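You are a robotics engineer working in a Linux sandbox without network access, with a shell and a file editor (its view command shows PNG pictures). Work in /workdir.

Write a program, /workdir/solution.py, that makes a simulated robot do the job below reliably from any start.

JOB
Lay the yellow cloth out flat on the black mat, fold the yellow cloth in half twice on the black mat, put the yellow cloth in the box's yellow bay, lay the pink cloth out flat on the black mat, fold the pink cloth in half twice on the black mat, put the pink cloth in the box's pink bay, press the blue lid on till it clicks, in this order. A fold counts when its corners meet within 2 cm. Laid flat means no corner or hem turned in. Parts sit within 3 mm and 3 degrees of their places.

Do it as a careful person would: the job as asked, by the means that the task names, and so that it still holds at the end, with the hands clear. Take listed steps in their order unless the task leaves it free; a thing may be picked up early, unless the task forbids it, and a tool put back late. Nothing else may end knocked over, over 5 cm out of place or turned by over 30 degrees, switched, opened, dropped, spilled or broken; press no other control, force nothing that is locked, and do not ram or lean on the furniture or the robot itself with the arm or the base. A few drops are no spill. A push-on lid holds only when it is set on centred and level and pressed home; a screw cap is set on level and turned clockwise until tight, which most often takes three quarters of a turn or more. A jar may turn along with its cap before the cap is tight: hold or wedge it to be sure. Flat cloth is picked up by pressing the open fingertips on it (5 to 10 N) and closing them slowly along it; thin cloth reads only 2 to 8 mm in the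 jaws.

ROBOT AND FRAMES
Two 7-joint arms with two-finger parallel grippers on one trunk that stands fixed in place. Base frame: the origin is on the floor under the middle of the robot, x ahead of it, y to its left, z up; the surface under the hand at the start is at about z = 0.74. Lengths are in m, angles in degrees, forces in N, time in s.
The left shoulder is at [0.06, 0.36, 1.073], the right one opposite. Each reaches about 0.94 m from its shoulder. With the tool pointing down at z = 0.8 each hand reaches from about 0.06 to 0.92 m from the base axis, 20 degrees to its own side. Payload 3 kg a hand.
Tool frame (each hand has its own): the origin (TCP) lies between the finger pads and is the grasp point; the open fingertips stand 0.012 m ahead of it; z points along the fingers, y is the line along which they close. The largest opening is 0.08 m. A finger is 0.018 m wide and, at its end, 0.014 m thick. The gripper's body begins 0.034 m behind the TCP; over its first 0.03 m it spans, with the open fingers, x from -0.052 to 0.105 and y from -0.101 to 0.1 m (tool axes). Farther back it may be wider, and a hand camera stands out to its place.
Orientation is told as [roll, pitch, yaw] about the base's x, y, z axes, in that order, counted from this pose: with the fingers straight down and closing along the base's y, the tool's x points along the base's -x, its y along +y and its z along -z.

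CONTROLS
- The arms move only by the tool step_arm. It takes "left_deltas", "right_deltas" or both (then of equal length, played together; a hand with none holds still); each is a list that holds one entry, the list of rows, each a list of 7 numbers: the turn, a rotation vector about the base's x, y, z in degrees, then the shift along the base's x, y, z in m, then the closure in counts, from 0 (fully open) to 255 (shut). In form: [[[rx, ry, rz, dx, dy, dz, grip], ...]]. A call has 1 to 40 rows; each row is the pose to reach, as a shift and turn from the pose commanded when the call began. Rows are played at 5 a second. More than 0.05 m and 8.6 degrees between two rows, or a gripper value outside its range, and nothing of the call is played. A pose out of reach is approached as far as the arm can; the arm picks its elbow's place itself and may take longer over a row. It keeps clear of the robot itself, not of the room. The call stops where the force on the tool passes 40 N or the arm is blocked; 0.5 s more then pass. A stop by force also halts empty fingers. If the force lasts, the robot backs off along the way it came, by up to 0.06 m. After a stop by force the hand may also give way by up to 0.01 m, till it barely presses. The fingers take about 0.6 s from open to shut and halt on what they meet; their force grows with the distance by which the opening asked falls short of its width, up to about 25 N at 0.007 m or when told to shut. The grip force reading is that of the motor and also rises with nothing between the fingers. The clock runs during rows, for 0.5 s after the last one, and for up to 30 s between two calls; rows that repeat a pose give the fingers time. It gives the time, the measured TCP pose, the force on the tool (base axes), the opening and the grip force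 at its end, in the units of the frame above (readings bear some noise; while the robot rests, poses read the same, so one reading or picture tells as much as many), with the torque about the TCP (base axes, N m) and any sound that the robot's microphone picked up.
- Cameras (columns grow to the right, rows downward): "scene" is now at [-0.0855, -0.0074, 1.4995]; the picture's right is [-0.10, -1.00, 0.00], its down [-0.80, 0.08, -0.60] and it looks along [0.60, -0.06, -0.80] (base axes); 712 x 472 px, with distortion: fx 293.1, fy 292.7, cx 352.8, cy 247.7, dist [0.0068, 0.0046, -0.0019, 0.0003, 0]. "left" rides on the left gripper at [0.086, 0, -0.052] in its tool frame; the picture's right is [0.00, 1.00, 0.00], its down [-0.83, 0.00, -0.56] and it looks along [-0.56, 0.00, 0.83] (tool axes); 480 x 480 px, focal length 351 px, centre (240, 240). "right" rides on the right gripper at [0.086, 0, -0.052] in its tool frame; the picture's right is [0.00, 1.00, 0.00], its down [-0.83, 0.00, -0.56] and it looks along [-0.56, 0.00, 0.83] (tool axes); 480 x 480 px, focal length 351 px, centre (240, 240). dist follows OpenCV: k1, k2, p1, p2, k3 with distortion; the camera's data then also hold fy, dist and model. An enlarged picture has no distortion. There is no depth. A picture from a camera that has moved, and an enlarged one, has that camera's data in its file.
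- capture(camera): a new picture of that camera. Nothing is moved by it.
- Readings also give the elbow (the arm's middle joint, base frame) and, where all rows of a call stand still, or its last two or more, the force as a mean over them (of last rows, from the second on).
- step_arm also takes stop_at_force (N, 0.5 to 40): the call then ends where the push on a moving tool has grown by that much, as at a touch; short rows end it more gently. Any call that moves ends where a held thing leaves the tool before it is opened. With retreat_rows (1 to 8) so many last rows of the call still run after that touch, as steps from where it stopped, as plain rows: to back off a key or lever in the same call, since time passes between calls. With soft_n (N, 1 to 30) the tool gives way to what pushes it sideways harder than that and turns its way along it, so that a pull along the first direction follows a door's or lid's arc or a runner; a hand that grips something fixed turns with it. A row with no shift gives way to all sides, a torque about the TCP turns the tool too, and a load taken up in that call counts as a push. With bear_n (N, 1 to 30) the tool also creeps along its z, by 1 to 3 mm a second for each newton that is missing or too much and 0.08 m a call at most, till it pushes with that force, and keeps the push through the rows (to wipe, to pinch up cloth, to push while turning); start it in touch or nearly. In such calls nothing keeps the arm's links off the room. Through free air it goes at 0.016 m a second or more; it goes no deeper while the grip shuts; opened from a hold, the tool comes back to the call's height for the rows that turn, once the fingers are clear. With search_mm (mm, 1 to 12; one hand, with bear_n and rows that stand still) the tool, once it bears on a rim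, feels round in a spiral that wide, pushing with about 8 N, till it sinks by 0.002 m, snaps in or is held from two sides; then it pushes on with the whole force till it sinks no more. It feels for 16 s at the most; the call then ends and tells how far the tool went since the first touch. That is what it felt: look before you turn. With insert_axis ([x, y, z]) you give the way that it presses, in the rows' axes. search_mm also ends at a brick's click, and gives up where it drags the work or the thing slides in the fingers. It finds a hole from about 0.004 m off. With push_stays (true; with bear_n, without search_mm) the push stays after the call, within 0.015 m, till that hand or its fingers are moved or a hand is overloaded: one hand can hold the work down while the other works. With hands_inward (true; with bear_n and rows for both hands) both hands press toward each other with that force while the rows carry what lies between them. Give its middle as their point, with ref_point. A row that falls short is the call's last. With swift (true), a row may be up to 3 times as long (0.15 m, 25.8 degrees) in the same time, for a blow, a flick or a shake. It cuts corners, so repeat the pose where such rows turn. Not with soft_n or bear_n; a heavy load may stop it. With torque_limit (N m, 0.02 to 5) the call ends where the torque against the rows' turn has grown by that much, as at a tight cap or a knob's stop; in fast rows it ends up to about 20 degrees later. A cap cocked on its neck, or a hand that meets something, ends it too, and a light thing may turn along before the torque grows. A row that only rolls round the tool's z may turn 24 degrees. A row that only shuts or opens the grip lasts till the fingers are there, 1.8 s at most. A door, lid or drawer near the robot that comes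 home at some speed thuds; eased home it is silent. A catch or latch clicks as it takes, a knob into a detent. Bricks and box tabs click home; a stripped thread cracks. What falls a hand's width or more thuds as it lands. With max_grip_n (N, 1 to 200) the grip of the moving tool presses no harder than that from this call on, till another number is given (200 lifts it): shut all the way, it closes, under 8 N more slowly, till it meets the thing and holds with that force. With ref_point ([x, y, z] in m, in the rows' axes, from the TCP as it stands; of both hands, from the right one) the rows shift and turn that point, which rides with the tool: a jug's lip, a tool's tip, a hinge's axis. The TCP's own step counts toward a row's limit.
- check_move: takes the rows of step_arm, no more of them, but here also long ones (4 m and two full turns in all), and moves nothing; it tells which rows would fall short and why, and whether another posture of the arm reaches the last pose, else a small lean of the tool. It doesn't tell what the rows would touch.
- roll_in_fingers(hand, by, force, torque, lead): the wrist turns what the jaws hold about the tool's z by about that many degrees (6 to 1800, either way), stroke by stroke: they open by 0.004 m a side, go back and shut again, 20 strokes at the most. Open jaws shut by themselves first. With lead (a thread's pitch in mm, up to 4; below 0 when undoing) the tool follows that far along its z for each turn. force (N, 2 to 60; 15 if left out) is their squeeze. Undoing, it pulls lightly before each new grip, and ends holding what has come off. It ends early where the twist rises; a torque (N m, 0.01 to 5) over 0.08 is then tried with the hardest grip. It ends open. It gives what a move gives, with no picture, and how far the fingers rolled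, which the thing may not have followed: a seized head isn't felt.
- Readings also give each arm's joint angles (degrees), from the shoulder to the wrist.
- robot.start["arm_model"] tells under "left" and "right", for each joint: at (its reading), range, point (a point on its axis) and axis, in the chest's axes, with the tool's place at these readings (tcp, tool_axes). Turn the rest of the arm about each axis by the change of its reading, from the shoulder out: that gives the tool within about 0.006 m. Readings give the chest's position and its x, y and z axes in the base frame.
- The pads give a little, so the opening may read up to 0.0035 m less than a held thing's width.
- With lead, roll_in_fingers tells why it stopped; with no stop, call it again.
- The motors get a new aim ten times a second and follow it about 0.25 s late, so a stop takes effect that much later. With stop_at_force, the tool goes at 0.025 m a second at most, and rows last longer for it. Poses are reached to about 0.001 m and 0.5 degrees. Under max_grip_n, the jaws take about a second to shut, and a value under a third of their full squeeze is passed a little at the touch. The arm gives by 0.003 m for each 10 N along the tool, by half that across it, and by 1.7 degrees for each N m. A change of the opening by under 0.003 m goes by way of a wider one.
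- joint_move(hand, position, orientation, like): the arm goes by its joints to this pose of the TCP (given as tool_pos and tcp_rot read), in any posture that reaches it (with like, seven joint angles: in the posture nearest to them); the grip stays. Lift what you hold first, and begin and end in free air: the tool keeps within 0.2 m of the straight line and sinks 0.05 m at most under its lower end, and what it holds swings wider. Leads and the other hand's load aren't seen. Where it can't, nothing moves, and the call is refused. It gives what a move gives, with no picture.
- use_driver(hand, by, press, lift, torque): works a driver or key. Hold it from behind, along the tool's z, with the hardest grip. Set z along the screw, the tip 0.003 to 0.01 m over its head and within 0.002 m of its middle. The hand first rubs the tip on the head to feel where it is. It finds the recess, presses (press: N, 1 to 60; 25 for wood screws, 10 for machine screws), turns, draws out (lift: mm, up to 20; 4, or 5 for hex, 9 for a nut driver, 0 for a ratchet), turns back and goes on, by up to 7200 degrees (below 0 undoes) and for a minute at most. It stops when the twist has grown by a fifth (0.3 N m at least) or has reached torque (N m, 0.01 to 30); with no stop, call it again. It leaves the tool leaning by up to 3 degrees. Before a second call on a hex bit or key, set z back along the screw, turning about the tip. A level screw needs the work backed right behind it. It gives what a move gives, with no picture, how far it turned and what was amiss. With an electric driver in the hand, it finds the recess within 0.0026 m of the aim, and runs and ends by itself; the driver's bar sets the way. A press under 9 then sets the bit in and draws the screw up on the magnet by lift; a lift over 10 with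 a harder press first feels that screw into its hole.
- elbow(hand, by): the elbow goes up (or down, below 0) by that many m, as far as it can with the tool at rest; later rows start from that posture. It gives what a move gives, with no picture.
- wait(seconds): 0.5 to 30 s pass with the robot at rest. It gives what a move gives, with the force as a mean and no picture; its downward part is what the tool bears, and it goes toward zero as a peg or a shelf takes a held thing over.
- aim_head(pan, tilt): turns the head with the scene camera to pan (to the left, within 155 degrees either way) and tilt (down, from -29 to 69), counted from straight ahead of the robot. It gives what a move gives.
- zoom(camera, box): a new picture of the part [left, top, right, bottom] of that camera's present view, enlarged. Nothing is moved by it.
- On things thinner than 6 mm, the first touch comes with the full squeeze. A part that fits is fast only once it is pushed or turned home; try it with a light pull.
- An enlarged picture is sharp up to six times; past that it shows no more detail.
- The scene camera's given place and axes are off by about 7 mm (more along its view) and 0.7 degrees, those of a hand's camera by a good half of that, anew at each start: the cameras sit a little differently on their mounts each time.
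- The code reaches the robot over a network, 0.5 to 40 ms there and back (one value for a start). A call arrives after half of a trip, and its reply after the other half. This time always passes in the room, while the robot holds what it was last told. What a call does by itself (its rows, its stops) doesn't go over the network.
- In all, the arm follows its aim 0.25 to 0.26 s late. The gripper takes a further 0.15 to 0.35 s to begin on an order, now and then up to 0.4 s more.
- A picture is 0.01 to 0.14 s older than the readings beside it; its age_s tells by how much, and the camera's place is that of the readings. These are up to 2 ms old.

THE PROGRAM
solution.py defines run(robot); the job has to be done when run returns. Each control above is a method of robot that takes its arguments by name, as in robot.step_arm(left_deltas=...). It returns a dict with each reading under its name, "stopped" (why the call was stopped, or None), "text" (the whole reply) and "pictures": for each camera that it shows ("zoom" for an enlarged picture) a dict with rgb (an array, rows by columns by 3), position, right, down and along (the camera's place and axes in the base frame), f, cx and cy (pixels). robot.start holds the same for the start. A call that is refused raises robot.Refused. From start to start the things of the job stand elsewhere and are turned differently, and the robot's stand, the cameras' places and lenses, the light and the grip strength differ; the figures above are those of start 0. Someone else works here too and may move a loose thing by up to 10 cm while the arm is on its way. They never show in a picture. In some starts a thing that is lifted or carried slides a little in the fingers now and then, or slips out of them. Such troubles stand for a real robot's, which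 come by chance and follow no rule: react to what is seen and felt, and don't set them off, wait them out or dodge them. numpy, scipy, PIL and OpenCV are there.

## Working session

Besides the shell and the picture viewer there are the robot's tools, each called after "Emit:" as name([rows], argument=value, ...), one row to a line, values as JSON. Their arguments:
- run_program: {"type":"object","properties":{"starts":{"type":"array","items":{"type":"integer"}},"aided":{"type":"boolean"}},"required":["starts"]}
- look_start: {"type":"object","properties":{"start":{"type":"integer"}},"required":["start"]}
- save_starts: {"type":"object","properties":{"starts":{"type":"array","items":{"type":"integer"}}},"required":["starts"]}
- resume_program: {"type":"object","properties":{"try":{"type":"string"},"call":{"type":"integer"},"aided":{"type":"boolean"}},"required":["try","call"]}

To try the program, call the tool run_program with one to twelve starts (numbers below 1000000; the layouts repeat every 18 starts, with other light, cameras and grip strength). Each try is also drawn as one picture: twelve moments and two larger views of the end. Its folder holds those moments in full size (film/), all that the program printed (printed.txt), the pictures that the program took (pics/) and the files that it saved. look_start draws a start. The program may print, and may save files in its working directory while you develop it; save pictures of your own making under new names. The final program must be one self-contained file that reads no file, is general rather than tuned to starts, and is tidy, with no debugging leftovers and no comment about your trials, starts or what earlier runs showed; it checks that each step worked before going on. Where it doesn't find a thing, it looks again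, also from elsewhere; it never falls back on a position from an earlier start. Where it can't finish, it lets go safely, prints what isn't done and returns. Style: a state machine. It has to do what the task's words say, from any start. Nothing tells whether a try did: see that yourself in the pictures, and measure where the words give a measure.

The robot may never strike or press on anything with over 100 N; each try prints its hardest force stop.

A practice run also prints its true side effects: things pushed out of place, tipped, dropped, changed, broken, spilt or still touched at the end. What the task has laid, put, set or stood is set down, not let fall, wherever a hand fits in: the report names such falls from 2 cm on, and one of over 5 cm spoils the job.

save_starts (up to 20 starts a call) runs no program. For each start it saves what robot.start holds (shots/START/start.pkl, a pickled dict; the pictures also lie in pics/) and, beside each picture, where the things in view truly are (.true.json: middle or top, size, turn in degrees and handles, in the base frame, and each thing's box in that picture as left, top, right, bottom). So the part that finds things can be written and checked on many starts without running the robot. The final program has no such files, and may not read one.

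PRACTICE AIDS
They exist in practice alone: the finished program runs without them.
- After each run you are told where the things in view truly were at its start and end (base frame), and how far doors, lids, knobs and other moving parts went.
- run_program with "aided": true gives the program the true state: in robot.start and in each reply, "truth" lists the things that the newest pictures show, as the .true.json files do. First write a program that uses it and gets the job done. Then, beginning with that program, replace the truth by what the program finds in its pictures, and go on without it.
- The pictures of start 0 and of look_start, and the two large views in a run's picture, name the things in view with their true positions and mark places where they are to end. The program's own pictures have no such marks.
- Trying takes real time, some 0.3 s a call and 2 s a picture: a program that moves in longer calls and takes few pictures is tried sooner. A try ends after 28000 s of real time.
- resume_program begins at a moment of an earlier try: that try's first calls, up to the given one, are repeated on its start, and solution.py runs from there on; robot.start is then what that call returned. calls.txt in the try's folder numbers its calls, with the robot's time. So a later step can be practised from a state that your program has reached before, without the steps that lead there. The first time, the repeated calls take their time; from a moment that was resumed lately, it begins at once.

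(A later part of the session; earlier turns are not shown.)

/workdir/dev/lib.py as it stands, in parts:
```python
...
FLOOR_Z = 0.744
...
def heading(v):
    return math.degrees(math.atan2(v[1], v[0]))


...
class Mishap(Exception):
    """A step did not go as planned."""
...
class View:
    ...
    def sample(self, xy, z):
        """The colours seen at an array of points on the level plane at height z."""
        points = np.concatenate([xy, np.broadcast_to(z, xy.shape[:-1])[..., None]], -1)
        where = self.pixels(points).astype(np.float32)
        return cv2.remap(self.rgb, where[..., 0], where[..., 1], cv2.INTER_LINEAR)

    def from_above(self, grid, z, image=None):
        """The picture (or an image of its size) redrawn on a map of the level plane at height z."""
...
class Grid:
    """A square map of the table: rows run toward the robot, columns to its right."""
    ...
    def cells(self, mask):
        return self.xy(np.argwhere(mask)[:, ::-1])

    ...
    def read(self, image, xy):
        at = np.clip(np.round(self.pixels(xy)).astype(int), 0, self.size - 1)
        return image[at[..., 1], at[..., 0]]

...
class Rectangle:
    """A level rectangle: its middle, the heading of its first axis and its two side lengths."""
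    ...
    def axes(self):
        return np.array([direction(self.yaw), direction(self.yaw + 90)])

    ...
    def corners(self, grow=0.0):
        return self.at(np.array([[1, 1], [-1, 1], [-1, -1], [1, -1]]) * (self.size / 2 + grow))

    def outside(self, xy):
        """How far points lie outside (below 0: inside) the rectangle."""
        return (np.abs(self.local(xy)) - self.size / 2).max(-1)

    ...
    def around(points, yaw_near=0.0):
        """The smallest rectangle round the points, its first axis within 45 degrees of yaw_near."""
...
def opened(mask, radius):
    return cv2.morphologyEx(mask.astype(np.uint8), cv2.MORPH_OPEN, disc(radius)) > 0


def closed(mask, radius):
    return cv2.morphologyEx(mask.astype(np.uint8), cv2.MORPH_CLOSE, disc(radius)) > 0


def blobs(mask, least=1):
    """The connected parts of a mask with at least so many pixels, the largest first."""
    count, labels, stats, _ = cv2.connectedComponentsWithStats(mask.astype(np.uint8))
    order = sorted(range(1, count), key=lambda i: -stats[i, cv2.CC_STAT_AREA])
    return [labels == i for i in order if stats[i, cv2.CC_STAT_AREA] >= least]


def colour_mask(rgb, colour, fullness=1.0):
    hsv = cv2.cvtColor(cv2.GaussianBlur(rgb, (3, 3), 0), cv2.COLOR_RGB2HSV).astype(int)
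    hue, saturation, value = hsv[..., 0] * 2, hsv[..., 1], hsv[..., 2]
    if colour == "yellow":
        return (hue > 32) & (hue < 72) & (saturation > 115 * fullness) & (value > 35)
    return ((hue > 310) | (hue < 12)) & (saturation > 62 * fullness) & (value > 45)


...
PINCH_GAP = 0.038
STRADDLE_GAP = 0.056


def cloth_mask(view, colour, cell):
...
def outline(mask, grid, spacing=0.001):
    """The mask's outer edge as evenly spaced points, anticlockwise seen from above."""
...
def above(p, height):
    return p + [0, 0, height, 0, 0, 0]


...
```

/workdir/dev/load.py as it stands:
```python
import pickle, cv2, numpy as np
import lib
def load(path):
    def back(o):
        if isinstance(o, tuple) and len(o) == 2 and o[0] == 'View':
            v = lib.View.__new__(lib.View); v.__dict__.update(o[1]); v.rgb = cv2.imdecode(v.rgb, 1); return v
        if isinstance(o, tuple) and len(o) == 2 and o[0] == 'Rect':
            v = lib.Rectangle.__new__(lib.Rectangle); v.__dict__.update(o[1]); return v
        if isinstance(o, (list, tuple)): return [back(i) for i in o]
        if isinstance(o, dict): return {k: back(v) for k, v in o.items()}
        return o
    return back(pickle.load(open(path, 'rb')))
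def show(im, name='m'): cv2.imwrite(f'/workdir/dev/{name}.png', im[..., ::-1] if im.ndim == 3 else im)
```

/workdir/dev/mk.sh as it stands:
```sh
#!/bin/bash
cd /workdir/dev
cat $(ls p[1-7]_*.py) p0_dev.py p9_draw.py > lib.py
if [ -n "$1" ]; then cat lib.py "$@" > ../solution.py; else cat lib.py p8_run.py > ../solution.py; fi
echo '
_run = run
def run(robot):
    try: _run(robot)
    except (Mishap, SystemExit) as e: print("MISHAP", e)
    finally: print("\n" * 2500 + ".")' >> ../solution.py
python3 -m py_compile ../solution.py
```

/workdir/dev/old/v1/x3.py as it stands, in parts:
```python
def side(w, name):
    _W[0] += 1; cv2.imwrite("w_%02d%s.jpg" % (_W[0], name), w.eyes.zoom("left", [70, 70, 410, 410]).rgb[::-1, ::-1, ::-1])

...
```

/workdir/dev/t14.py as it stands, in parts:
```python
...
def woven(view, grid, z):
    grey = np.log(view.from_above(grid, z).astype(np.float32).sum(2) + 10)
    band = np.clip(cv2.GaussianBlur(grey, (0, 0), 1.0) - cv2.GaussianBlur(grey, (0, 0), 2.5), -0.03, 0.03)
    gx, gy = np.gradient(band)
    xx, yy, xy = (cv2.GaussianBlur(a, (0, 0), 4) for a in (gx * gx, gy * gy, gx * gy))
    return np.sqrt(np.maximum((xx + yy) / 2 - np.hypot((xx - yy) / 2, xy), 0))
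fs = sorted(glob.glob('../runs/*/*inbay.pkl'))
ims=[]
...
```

View /workdir/dev/m.png

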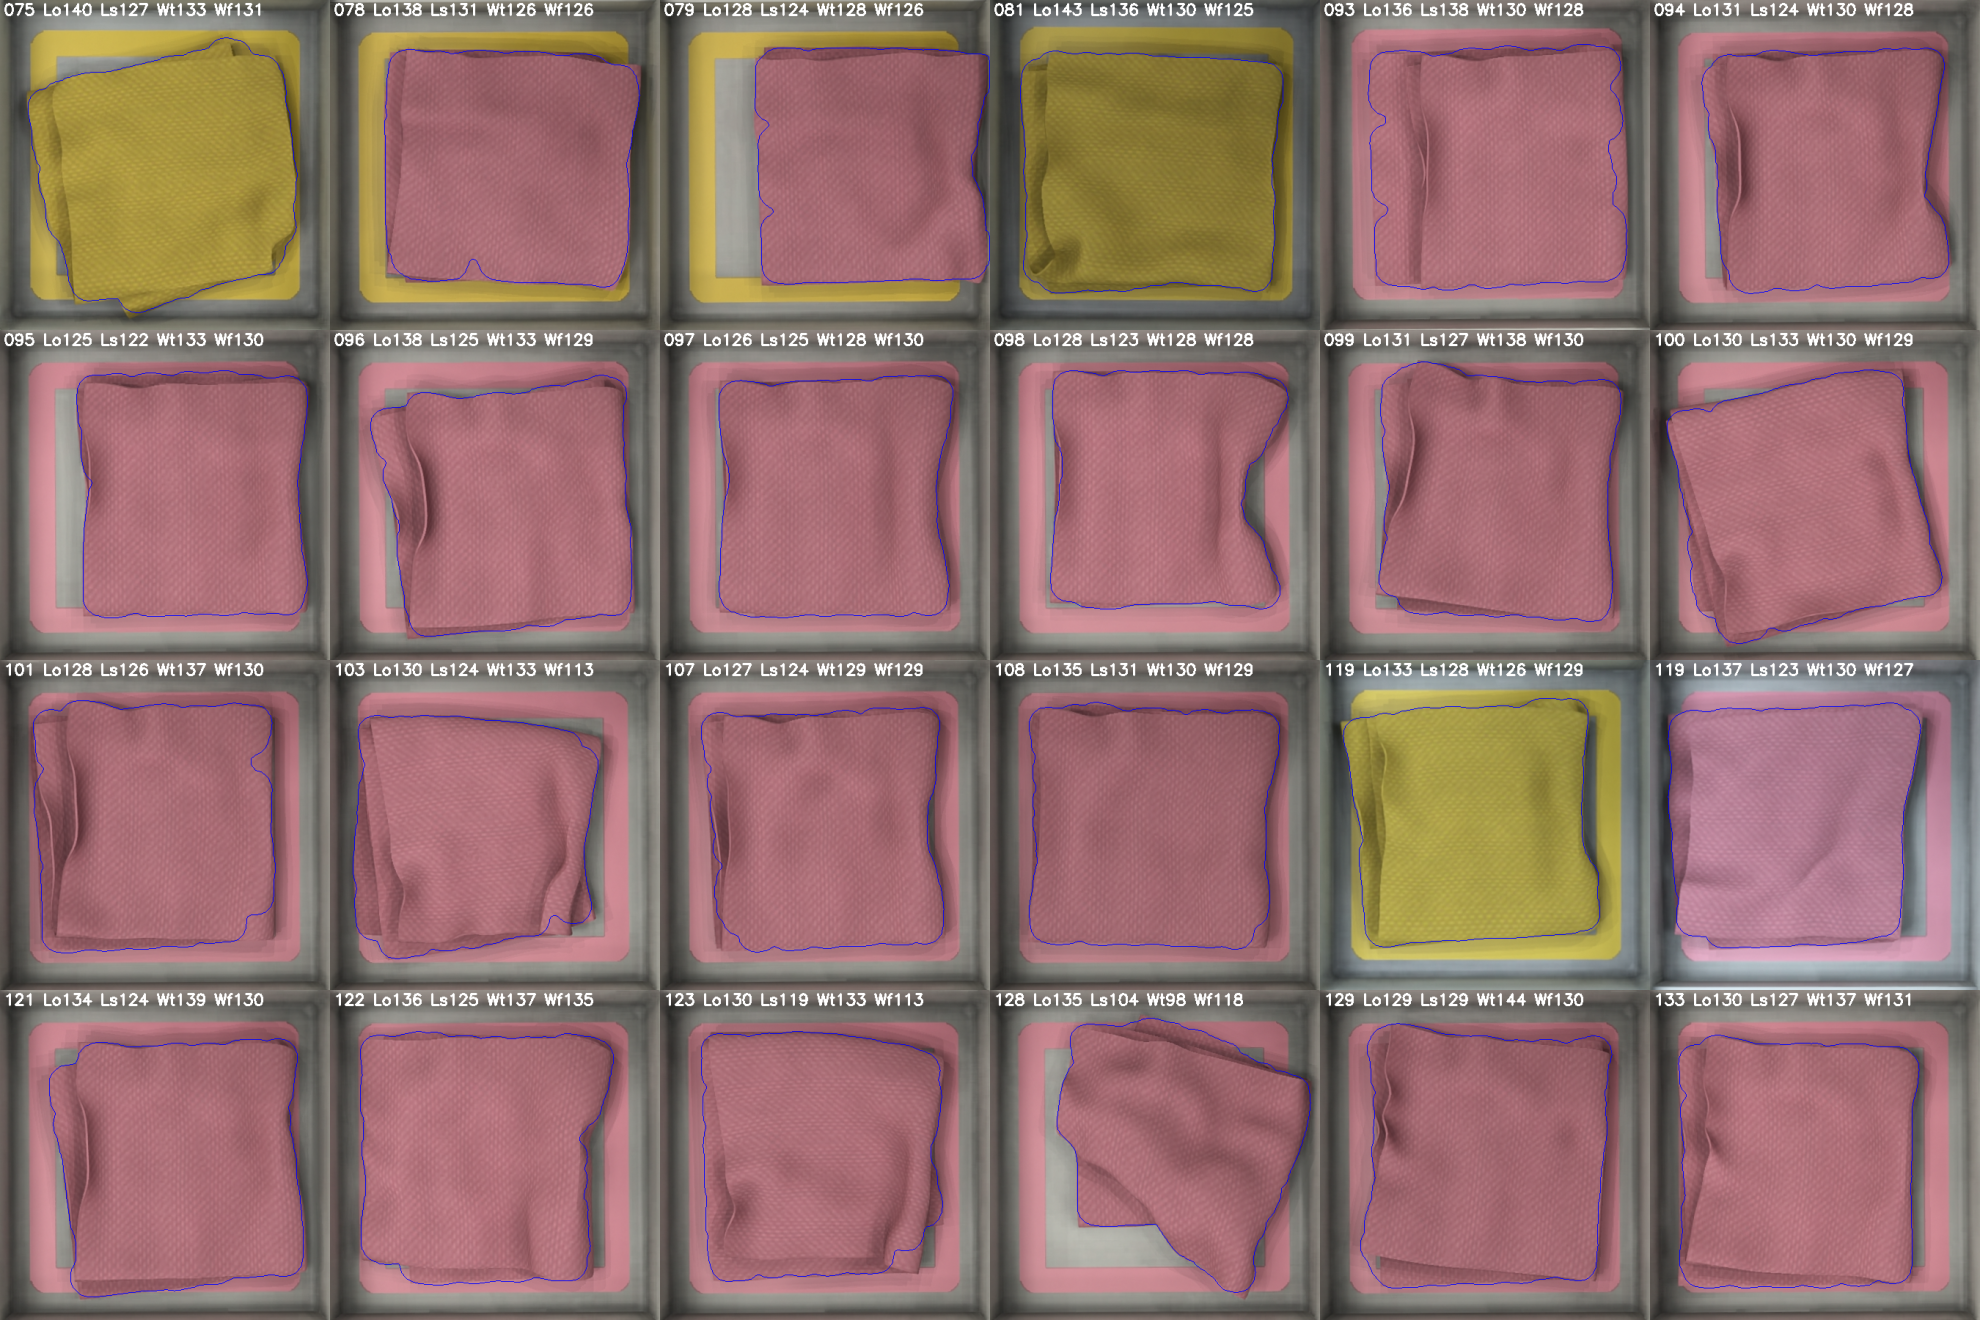

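```bash
cd /workdir/dev; cat > t15.py <<'E'
from load import *
from lib import *
import glob
exec(open('t14.py').read().split("fs = ")[0])
def hem_profile(view, z, corner, along, inward):
    a, b = np.meshgrid(np.arange(0.008, 0.032, 0.0004), np.arange(-0.008, 0.075, 0.0004))
    best = 0
    for slope in np.linspace(-0.36, 0.36, 19):
        pts = corner + a[..., None] * along + (b + slope * (a - 0.02))[..., None] * inward
        grey = np.log(view.sample(pts, z).astype(np.float32).sum(2) + 10)
        d = ndimage.gaussian_filter1d(grey, 1.5, axis=0, order=1) - ndimage.gaussian_filter1d(grey, 5, axis=0, order=1)
        best = np.maximum(best, np.abs(np.percentile(d, 30, axis=1).clip(0) + np.percentile(d, 70, axis=1).clip(None, 0)))
    return b[:, 0], best
fs = sorted(glob.glob('../runs/*/*inbay.pkl'))
ims=[]
for f in fs:
    d = load(f)
    if "bay" not in d or f[8:11] in ('102','130','131','132', '128'): continue
    v, bay = d["fine"], d["bay"]
    g = Grid(bay.centre, 0.09, 0.0004); z = FLOOR_Z + 0.005
    rgb = v.from_above(g, z).copy()
    colour = "pink" if colour_mask(rgb, "pink").mean() > colour_mask(rgb, "yellow").mean() else "yellow"
    t = woven(v, g, z); beyond = bay.outside(g.points)
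    level = np.median(t[beyond < -0.04]); col = colour_mask(rgb, colour)
    m = opened(closed((t > 0.55 * level) & col, 4), 6)
    m = opened(ndimage.binary_fill_holes(blobs(m)[0]), 25)
    e = outline(m, g); r = Rectangle.around(e, bay.yaw); c = r.corners()[0]
    u, w_ = np.meshgrid(np.arange(-0.008, 0.075, 0.0004), np.arange(-0.008, 0.05, 0.0004))
    im = v.sample(c - u[..., None] * r.axes[1] - w_[..., None] * r.axes[0], z)
    b, p = hem_profile(v, z, c, -r.axes[0], -r.axes[1])
    plot = np.zeros((60, im.shape[1], 3), np.uint8)
    cv2.polylines(plot, [np.column_stack([np.arange(len(p)), 59 - np.minimum(p * 2000, 59)]).astype(np.int32)], False, (255, 255, 255))
    im = cv2.resize(np.vstack([im, plot]), None, fx=1.55, fy=1.55); cv2.putText(im, f[8:11], (240, 20), 0, 0.7, (255, 255, 255), 2)
    ims.append(im)
while len(ims) % 6: ims.append(ims[0] * 0)
show(np.vstack([np.hstack(ims[k:k + 6]) for k in range(0, len(ims), 6)]))
E
rm -f m.png; python3 t15.py
```

```text
(no output)
```

View /workdir/dev/m.png

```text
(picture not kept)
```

```bash
cd /workdir/dev; ls -t | head -5; ls ../runs | tail -3
```

```text
m.png
t15.py
t14.py
variant.txt
mk.sh
131_start1
132_start1
133_start1
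```

```bash
cd /workdir/dev; python3 - <<'E'
s=open('p2_cloth.py').read()
s+='''

# ---------------------------------------------------------------- seeing the layers of a folded cloth

def woven(view, grid, z):
    """How strongly each place on a map is textured in all directions, as cloth is and print is not."""
    grey = np.log(view.from_above(grid, z).astype(np.float32).sum(2) + 10)
    band = np.clip(cv2.GaussianBlur(grey, (0, 0), 1.0) - cv2.GaussianBlur(grey, (0, 0), 2.5), -0.03, 0.03)
    down, right = np.gradient(band)
    dd, rr, dr = (cv2.GaussianBlur(a, (0, 0), 4) for a in (down * down, right * right, down * right))
    return np.sqrt(np.maximum((dd + rr) / 2 - np.hypot((dd - rr) / 2, dr), 0))


def hem_inset(view, z, corner, along, inward):
    """How far in from one side of a corner the innermost hem runs."""
    a, b = np.meshgrid(np.arange(0.0, 0.024, 0.0004), np.arange(-0.004, 0.055, 0.0004))
    strength = 0.0
    for slope in np.linspace(-0.36, 0.36, 19):
        points = corner + a[..., None] * along + (b + slope * (a - 0.012))[..., None] * inward
        grey = np.log(view.sample(points, z).astype(np.float32).sum(2) + 10)
        steps = np.subtract(*(ndimage.gaussian_filter1d(grey, blur, axis=0, order=1) for blur in (1.5, 5)))
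        low, high = np.percentile(steps, (30, 70), axis=1)
        strength = np.maximum(strength, np.maximum(low, -high))
    peaks = (strength == ndimage.maximum_filter1d(strength, 11)) & (strength > 0.0075)
    return b[peaks, 0].max(initial=0.0)


class Packet:
    """A twice folded cloth, seen from above. Its frame's axes point to the hems at its tail and at its open side."""

    def __init__(self, view, colour, place, ground, yaw):
        grid, z = Grid(place, 0.1, 0.0004), ground + 0.005
        texture = woven(view, grid, z)
        level = np.median(texture[np.linalg.norm(grid.points - place, axis=2) < 0.04])
        mask = closed((texture > 0.55 * level) & colour_mask(view.from_above(grid, z), colour), 4)
        found = blobs(opened(ndimage.binary_fill_holes(opened(mask, 6)), 25))
        if not found:
            raise Mishap("the folded cloth is not in sight")
        self.edge = outline(found[0], grid)
        frame = Rectangle.around(self.edge, yaw)
        self.centre, self.axes = frame.centre, frame.axes * [[1], [-1]]
        local = (grid.cells(found[0]) - self.centre) @ self.axes.T
        corner = self.centre + frame.size / 2 @ self.axes
        self.lag, self.lead = np.zeros(2), np.zeros(2)
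        for k in range(2):
            chord = local[np.abs(local[:, 1 - k] - frame.size[1 - k] / 2 + 0.022) < 0.004, k]
            start = corner - self.axes[1 - k] * (0.008 + self.lag[0])
            top = min(frame.size[k] / 2 - hem_inset(view, z, start, -self.axes[1 - k], -self.axes[k]), chord.max())
            self.lag[k] = chord.max() - top
            self.lead[k] = max(top - chord.min() - PACKET_SIZE[k], 0.0) * (2 - k)
        self.fill = len(local) * grid.cell ** 2 / np.prod(PACKET_SIZE)

    @property
    def spread(self):
        """How far apart the four corners lie: the top one lags behind some layers and leads others."""
        return float(np.linalg.norm(self.lag + self.lead))

    @property
    def wanted_shift(self):
        """The shift of the upper layers that would bring the corners together."""
        return (self.lag - self.lead) @ self.axes
'''
s=s.replace("STRADDLE_GAP = 0.056\n","STRADDLE_GAP = 0.056\nPACKET_SIZE = (0.127, 0.129)\n")
open('p2_cloth.py','w').write(s)
s=open('p9_draw.py').read()
s+='''
def draw_packet(view, p, z):
    g = Grid(p.centre, 0.09, 0.0004); im = view.from_above(g, z + 0.005).copy()
    r = Rectangle.around(p.edge, heading(p.axes[0])); c = p.centre + r.size / 2 @ p.axes
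    cv2.line(im, (10, 440), (60, 440), (0, 255, 0), 3)
    cv2.putText(im, "lag %.0f %.0f lead %.0f %.0f sp %.0f f%.2f" % (*(p.lag * 1000), *(p.lead * 1000), p.spread * 1000, p.fill), (5, 420), 0, 0.6, (255, 255, 255), 2)
    return im
'''
open('p9_draw.py','w').write(s)
E
./mk.sh; cat > t16.py <<'E'
from load import *
from lib import *
import glob
ims=[]
for f in sorted(glob.glob('../runs/*/*inbay.pkl')):
    d = load(f)
    if "bay" not in d or f[8:11] in ('102','131','132', '103'): continue
    v, bay = d["fine"], d["bay"]
    rgb = v.from_above(Grid(bay.centre, 0.05, 0.001), FLOOR_Z)
    colour = "pink" if colour_mask(rgb, "pink").mean() > colour_mask(rgb, "yellow").mean() else "yellow"
    p = Packet(v, colour, bay.centre, FLOOR_Z, 90)
    im = draw_packet(v, p, FLOOR_Z); cv2.putText(im, f[8:11], (340, 20), 0, 0.7, (255, 255, 255), 2)
    ims.append(cv2.resize(im, (330, 330), interpolation=cv2.INTER_AREA))
while len(ims) % 6: ims.append(ims[0] * 0)
show(np.vstack([np.hstack(ims[k:k + 6]) for k in range(0, len(ims), 6)]))
E
rm -f m.png; python3 t16.py
```

```text
(no output)
```

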